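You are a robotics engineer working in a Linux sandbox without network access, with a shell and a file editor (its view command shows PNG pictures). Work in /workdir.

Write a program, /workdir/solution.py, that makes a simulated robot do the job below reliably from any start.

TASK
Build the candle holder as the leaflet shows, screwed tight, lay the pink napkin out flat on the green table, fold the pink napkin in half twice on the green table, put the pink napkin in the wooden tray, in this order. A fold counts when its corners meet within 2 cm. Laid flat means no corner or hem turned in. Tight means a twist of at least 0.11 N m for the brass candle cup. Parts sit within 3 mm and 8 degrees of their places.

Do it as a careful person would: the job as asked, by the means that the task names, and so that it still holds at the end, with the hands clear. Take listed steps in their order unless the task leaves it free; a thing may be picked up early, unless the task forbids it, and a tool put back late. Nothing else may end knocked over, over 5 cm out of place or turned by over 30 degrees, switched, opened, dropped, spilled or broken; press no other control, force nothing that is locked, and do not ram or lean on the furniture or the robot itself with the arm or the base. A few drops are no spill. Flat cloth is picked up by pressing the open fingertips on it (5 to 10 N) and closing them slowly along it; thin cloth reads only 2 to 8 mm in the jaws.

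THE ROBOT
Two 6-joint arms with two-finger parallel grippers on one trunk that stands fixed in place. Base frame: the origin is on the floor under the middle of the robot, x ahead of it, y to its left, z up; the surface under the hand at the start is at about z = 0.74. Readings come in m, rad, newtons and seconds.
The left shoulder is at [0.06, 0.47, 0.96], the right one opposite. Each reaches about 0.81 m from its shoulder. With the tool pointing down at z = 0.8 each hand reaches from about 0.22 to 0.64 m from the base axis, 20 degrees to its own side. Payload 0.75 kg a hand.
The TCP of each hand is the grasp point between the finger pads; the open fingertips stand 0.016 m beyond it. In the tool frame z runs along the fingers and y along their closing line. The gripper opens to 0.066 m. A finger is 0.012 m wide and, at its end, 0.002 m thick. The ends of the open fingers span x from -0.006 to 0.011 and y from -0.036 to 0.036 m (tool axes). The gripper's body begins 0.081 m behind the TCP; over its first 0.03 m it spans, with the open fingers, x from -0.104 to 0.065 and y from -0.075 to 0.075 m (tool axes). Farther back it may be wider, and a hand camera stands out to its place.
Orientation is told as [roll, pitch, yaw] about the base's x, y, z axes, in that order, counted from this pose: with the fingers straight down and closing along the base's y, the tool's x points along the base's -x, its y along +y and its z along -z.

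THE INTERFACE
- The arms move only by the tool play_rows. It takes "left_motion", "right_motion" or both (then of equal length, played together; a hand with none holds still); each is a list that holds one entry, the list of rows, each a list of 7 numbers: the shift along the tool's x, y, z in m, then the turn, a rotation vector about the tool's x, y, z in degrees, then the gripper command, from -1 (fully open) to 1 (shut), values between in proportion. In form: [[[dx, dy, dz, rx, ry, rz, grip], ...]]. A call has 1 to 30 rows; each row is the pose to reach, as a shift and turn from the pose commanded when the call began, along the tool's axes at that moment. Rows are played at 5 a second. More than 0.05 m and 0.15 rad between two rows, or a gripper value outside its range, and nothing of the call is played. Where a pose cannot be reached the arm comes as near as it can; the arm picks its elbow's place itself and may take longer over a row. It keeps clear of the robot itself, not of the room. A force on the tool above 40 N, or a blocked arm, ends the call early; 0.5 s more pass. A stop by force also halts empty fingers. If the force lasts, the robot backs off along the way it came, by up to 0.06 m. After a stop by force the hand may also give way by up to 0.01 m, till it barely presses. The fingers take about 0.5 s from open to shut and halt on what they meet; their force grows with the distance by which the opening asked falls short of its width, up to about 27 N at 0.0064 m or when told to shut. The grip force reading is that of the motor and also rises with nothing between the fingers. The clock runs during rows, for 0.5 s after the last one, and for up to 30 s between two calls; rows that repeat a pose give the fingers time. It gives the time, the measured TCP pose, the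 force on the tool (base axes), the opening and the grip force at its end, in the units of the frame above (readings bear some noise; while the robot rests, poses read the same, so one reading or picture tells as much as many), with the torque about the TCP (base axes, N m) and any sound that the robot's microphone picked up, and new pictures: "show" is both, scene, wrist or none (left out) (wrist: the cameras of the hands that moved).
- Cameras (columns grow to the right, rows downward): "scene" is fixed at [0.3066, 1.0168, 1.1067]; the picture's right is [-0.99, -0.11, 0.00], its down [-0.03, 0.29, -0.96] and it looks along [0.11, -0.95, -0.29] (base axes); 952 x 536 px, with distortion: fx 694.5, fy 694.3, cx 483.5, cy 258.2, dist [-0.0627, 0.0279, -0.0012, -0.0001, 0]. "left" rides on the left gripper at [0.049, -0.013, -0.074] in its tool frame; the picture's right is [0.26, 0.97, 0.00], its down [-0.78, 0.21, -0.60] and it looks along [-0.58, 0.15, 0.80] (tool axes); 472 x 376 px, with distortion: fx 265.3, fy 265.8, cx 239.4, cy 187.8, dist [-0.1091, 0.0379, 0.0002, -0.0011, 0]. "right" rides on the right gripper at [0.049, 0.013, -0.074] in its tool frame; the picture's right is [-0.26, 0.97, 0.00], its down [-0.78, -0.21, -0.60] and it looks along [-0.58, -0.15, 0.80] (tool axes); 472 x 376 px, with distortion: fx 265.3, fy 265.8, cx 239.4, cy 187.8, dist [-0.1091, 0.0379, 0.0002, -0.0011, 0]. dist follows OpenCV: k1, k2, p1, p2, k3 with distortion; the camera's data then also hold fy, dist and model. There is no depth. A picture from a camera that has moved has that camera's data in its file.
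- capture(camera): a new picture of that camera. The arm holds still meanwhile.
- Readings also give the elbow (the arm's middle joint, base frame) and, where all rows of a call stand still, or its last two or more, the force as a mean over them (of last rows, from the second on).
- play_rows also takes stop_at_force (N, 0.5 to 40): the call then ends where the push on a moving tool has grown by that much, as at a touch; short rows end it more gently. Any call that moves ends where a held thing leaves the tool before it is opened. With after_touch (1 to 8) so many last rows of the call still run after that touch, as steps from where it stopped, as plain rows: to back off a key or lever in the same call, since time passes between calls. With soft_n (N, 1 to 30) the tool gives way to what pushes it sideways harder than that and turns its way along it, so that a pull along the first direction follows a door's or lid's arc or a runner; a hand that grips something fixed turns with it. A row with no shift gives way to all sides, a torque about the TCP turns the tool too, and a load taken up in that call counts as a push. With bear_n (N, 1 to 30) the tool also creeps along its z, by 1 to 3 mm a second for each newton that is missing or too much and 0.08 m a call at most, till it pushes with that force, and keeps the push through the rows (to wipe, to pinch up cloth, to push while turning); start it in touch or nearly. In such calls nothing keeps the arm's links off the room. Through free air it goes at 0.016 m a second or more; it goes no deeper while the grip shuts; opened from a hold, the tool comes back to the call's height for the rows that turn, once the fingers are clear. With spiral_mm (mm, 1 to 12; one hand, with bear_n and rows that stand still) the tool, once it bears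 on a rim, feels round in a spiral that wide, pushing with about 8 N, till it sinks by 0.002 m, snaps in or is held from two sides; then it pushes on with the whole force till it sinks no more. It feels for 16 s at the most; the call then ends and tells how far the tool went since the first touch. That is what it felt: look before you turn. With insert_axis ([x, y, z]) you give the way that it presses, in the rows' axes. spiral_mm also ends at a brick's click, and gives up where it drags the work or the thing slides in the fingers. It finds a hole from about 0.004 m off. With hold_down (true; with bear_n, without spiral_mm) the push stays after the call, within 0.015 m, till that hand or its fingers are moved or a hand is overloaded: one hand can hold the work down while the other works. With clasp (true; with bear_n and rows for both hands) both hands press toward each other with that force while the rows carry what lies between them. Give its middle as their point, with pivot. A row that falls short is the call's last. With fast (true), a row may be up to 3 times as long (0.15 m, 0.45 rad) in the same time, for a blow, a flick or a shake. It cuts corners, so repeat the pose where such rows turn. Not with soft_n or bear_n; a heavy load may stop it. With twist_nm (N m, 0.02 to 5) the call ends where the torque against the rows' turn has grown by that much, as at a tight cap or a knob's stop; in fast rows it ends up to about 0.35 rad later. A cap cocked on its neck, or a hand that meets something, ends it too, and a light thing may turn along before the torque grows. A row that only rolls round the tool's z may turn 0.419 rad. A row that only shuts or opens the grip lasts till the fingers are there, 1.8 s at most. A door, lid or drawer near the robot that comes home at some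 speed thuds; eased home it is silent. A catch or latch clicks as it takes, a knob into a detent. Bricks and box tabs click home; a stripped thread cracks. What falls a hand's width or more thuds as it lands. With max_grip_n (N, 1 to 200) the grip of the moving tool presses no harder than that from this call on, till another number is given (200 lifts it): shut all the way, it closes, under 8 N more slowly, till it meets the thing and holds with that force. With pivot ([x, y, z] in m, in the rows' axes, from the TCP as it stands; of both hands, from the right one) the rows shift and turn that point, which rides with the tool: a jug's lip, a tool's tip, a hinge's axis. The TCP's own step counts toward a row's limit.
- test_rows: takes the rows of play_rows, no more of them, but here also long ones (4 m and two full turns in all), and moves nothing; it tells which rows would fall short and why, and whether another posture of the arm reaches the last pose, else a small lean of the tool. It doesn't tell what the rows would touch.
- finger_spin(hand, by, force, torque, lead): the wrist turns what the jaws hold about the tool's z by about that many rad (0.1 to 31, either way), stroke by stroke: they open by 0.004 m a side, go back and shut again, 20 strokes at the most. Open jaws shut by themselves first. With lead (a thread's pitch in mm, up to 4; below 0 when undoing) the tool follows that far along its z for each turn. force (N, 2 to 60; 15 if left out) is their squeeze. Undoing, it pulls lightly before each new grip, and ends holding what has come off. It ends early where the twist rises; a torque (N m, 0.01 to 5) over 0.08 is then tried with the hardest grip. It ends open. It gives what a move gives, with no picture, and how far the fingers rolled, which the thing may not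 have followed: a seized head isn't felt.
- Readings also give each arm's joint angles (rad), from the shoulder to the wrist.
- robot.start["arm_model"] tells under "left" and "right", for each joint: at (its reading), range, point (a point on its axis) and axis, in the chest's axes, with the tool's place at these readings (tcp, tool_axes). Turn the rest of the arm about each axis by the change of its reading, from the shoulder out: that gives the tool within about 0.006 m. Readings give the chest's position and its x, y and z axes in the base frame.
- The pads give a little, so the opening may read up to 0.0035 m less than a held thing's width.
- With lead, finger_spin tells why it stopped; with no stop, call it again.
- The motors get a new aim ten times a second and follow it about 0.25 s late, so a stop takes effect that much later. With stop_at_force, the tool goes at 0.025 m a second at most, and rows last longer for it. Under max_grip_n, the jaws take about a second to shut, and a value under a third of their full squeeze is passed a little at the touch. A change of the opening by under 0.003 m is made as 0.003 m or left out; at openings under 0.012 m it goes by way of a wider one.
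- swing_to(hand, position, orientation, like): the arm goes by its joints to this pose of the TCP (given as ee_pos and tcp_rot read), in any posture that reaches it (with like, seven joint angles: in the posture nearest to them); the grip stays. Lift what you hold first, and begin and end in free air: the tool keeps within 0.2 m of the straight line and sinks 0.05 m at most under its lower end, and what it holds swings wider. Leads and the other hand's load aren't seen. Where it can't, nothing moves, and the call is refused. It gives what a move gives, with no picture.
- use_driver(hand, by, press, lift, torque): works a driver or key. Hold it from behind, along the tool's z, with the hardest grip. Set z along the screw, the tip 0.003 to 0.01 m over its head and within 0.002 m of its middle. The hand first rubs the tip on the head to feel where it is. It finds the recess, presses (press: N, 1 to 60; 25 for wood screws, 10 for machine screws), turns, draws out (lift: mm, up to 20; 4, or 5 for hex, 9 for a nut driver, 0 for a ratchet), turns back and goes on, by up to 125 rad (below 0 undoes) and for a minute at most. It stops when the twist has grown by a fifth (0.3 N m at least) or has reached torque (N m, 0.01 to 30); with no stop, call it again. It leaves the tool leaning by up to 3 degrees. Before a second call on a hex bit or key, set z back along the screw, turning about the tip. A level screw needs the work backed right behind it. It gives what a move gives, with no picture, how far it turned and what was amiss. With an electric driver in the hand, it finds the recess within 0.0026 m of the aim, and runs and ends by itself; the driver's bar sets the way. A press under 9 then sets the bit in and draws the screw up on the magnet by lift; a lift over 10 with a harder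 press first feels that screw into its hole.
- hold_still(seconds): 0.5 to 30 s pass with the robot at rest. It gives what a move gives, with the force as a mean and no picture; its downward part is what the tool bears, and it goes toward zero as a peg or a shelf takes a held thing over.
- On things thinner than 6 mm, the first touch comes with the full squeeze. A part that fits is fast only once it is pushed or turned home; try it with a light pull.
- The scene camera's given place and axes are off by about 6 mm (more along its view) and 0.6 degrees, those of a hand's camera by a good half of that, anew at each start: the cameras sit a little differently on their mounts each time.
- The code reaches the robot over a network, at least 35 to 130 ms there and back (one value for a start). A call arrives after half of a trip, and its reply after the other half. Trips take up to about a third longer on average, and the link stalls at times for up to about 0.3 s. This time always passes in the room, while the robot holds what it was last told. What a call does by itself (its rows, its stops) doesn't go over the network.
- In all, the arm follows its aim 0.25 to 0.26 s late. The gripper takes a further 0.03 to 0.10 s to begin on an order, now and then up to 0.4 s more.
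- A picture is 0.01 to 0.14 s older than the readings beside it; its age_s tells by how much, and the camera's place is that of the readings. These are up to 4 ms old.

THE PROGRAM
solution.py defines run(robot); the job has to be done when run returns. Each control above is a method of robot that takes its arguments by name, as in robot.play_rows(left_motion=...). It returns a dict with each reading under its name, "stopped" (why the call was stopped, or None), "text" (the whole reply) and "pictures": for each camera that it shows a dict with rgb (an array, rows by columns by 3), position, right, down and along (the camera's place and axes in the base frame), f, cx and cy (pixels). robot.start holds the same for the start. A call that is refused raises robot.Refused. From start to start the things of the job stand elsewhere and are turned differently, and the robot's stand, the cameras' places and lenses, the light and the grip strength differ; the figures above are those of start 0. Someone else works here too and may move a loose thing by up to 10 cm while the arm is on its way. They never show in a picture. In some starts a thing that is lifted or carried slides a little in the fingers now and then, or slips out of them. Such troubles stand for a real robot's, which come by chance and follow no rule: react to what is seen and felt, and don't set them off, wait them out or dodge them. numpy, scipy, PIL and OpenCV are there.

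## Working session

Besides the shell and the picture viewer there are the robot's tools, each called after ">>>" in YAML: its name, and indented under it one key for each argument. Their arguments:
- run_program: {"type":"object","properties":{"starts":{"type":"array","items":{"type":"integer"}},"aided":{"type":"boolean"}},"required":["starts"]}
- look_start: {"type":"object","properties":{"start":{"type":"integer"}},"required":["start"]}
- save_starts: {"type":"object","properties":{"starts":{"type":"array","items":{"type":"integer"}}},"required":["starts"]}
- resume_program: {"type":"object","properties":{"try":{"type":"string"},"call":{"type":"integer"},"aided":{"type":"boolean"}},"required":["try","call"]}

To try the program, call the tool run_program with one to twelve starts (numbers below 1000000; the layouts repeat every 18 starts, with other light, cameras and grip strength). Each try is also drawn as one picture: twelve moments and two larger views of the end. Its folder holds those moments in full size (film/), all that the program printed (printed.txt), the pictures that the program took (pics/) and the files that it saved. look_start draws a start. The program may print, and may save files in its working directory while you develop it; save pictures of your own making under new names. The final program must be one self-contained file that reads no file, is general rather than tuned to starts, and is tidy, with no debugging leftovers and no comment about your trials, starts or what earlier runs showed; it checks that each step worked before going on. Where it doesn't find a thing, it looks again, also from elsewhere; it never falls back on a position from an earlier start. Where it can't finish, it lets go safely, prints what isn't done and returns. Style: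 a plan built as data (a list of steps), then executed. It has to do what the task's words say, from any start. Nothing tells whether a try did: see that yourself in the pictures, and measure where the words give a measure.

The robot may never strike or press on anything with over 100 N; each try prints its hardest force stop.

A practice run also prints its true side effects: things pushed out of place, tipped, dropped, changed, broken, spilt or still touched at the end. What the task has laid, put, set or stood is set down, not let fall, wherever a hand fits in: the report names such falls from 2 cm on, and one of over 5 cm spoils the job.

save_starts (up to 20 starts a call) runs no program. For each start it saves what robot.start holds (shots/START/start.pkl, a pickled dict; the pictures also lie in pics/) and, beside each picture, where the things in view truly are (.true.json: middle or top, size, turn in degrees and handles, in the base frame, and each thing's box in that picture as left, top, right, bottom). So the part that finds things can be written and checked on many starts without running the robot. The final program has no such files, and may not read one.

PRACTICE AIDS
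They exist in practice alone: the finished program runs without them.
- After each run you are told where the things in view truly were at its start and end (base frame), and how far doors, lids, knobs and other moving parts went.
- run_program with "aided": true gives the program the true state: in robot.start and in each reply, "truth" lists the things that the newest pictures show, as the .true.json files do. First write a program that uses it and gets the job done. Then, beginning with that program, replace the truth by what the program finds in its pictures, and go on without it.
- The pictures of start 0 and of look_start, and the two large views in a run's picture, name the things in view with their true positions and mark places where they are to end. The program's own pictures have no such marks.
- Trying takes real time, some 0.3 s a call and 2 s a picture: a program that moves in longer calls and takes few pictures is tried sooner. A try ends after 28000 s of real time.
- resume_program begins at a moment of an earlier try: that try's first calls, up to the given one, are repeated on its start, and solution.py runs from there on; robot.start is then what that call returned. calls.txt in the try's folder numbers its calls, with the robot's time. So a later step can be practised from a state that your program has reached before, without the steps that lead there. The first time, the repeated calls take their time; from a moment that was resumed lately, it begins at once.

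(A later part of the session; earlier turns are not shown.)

>>> run_program:
  starts: [11,13,10]
  aided: true

```text
start 11: the program ran to its end; ended at 82 s after 67 calls; force stops 1, the hardest at 40 N; side effects: none; picture: runs/004_start11/film.png
truly, at the start (base frame, m): birch foot middle [0.439, 0.361, 0.769], turned 174.0 degrees; teal leaf collar middle [0.303, 0.368, 0.746], turned 88.0 degrees; red berry ring middle [0.379, 0.206, 0.746], turned 72.0 degrees; brass drip dish middle [0.559, 0.246, 0.745], turned 171.0 degrees; short red candle middle [0.303, 0.463, 0.777], turned 33.0 degrees; brass candle cup middle [0.573, 0.148, 0.755], turned 120.0 degrees; pink napkin middle [0.395, 0.024, 0.756], its own corners [[0.436, 0.031, 0.741], [0.473, -0.026, 0.748], [0.392, -0.087, 0.741], [0.309, 0.135, 0.741]], 31% lying open; green table top [0.555, 0.0, 0.74], turned -90.0 degrees; wooden tray top [0.422, -0.355, 0.745], turned -86.0 degrees; wooden tray middle [0.422, -0.355, 0.754], turned -86.0 degrees
truly, at the end (base frame, m): birch foot middle [0.439, 0.361, 0.769], turned 174.0 degrees; teal leaf collar middle [0.303, 0.368, 0.746], turned 88.0 degrees; red berry ring middle [0.379, 0.206, 0.746], turned 72.0 degrees; brass drip dish middle [0.559, 0.246, 0.745], turned 171.0 degrees; short red candle middle [0.303, 0.463, 0.777], turned 33.0 degrees; brass candle cup middle [0.573, 0.148, 0.755], turned 120.0 degrees; pink napkin middle [0.393, 0.026, 0.754], its own corners [[0.436, 0.031, 0.741], [0.472, -0.026, 0.748], [0.389, -0.089, 0.741], [0.317, 0.143, 0.741]], 32% lying open; green table top [0.555, 0.0, 0.74], turned -90.0 degrees; wooden tray top [0.422, -0.355, 0.745], turned -86.0 degrees;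 wooden tray middle [0.422, -0.355, 0.754], turned -86.0 degrees
truly, parts that move: brown mailer left inner wall turns from 90 (shut) to 0 (open) degrees: -0 at the start, -0 to -0 on the way, -0 at the end; brown mailer left outer wall turns from 90 (shut) to 0 (open) degrees: -0 at the start, -0 to -0 on the way, -0 at the end; brown mailer left front ear turns from 90 (shut) to 0 (open) degrees: -0 at the start, -0 to -0 on the way, -0 at the end; brown mailer left back ear turns from 90 (shut) to 0 (open) degrees: 0 at the start, 0 to 0 on the way, 0 at the end

start 13: the program ran to its end; ended at 78 s after 68 calls; force stops 0; side effects: none; picture: runs/004_start13/film.png
truly, at the start (base frame, m): birch foot middle [0.528, 0.526, 0.769], turned -125.0 degrees; teal leaf collar middle [0.362, 0.512, 0.746], turned 64.0 degrees; red berry ring middle [0.465, 0.328, 0.746], turned 173.0 degrees; brass drip dish middle [0.369, 0.298, 0.745], turned 163.0 degrees; short red candle middle [0.575, 0.21, 0.777], turned -12.0 degrees; brass candle cup middle [0.598, 0.317, 0.755], turned -51.0 degrees; pink napkin middle [0.385, 0.081, 0.755], its own corners [[0.416, 0.125, 0.741], [0.468, 0.048, 0.741], [0.415, -0.065, 0.741], [0.269, 0.148, 0.741]], 36% lying open; green table top [0.555, 0.1, 0.74], turned -90.0 degrees; wooden tray top [0.528, -0.218, 0.745], turned -97.0 degrees; wooden tray middle [0.528, -0.218, 0.754], turned -97.0 degrees; candle holder leaflet middle [0.771, 0.312, 0.873], turned -94.0 degrees
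truly, at the end (base frame, m): birch foot middle [0.528, 0.526, 0.769], turned -125.0 degrees; teal leaf collar middle [0.362, 0.512, 0.746], turned 64.0 degrees; red berry ring middle [0.465, 0.328, 0.746], turned 173.0 degrees; brass drip dish middle [0.369, 0.298, 0.745], turned 163.0 degrees; short red candle middle [0.575, 0.21, 0.777], turned -12.0 degrees; brass candle cup middle [0.598, 0.317, 0.755], turned -51.0 degrees; pink napkin middle [0.384, 0.081, 0.754], its own corners [[0.416, 0.125, 0.741], [0.468, 0.048, 0.741], [0.413, -0.065, 0.741], [0.265, 0.15, 0.741]], 37% lying open; green table top [0.555, 0.1, 0.74], turned -90.0 degrees; wooden tray top [0.528, -0.218, 0.745], turned -97.0 degrees; wooden tray middle [0.528, -0.218, 0.754], turned -97.0 degrees
truly, parts that move: brown mailer left inner wall turns from 90 (shut) to 0 (open) degrees: -0 at the start, -0 to -0 on the way, -0 at the end; brown mailer left wall top turns from 90 (shut) to 0 (open) degrees: -0 at the start, -0 to -0 on the way, -0 at the end; brown mailer left outer wall turns from 90 (shut) to 0 (open) degrees: -0 at the start, -0 to -0 on the way, -0 at the end; brown mailer left front ear turns from 90 (shut) to 0 (open) degrees: -0 at the start, -0 to -0 on the way, -0 at the end; brown mailer left back ear turns from 90 (shut) to 0 (open) degrees: 0 at the start, 0 to 0 on the way, 0 at the end; brown mailer left lid wing turns from 90 (shut) to 0 (open) degrees: 0 at the start, 0 to 0 on the way, 0 at the end

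start 10: the program ran to its end; ended at 86 s after 69 calls; force stops 0; side effects: none; picture: runs/004_start10/film.png
truly, at the start (base frame, m): birch foot middle [0.574, 0.315, 0.769], turned -164.0 degrees; teal leaf collar middle [0.431, 0.376, 0.746], turned 162.0 degrees; red berry ring middle [0.436, 0.103, 0.746], turned -8.0 degrees; brass drip dish middle [0.527, 0.15, 0.745], turned 38.0 degrees; short red candle middle [0.574, 0.402, 0.777], turned 102.0 degrees; brass candle cup middle [0.698, 0.291, 0.755], turned -62.0 degrees; pink napkin middle [0.468, -0.088, 0.756], its own corners [[0.503, -0.055, 0.741], [0.55, -0.125, 0.741], [0.458, -0.247, 0.741], [0.368, -0.022, 0.741]], 35% lying open; green table top [0.655, -0.05, 0.74], turned -90.0 degrees; wooden tray top [0.567, -0.385, 0.745], turned -102.0 degrees; wooden tray middle [0.567, -0.385, 0.754], turned -102.0 degrees
truly, at the end (base frame, m): birch foot middle [0.574, 0.315, 0.769], turned -164.0 degrees; teal leaf collar middle [0.431, 0.376, 0.746], turned 162.0 degrees; red berry ring middle [0.436, 0.103, 0.746], turned -8.0 degrees; brass drip dish middle [0.527, 0.15, 0.745], turned 38.0 degrees; short red candle middle [0.574, 0.402, 0.777], turned 102.0 degrees; brass candle cup middle [0.698, 0.291, 0.755], turned -62.0 degrees; pink napkin middle [0.476, 0.033, 0.758], its own corners [[0.536, 0.048, 0.74], [0.567, 0.047, 0.741], [0.505, 0.024, 0.741], [0.289, 0.021, 0.725]], 32% lying open; green table top [0.655, -0.05, 0.74], turned -90.0 degrees; wooden tray top [0.567, -0.385, 0.745], turned -102.0 degrees; wooden tray middle [0.567, -0.385, 0.754], turned -102.0 degrees
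truly, parts that move: brown mailer left inner wall turns from 90 (shut) to 0 (open) degrees: -0 at the start, -0 to -0 on the way, -0 at the end
```

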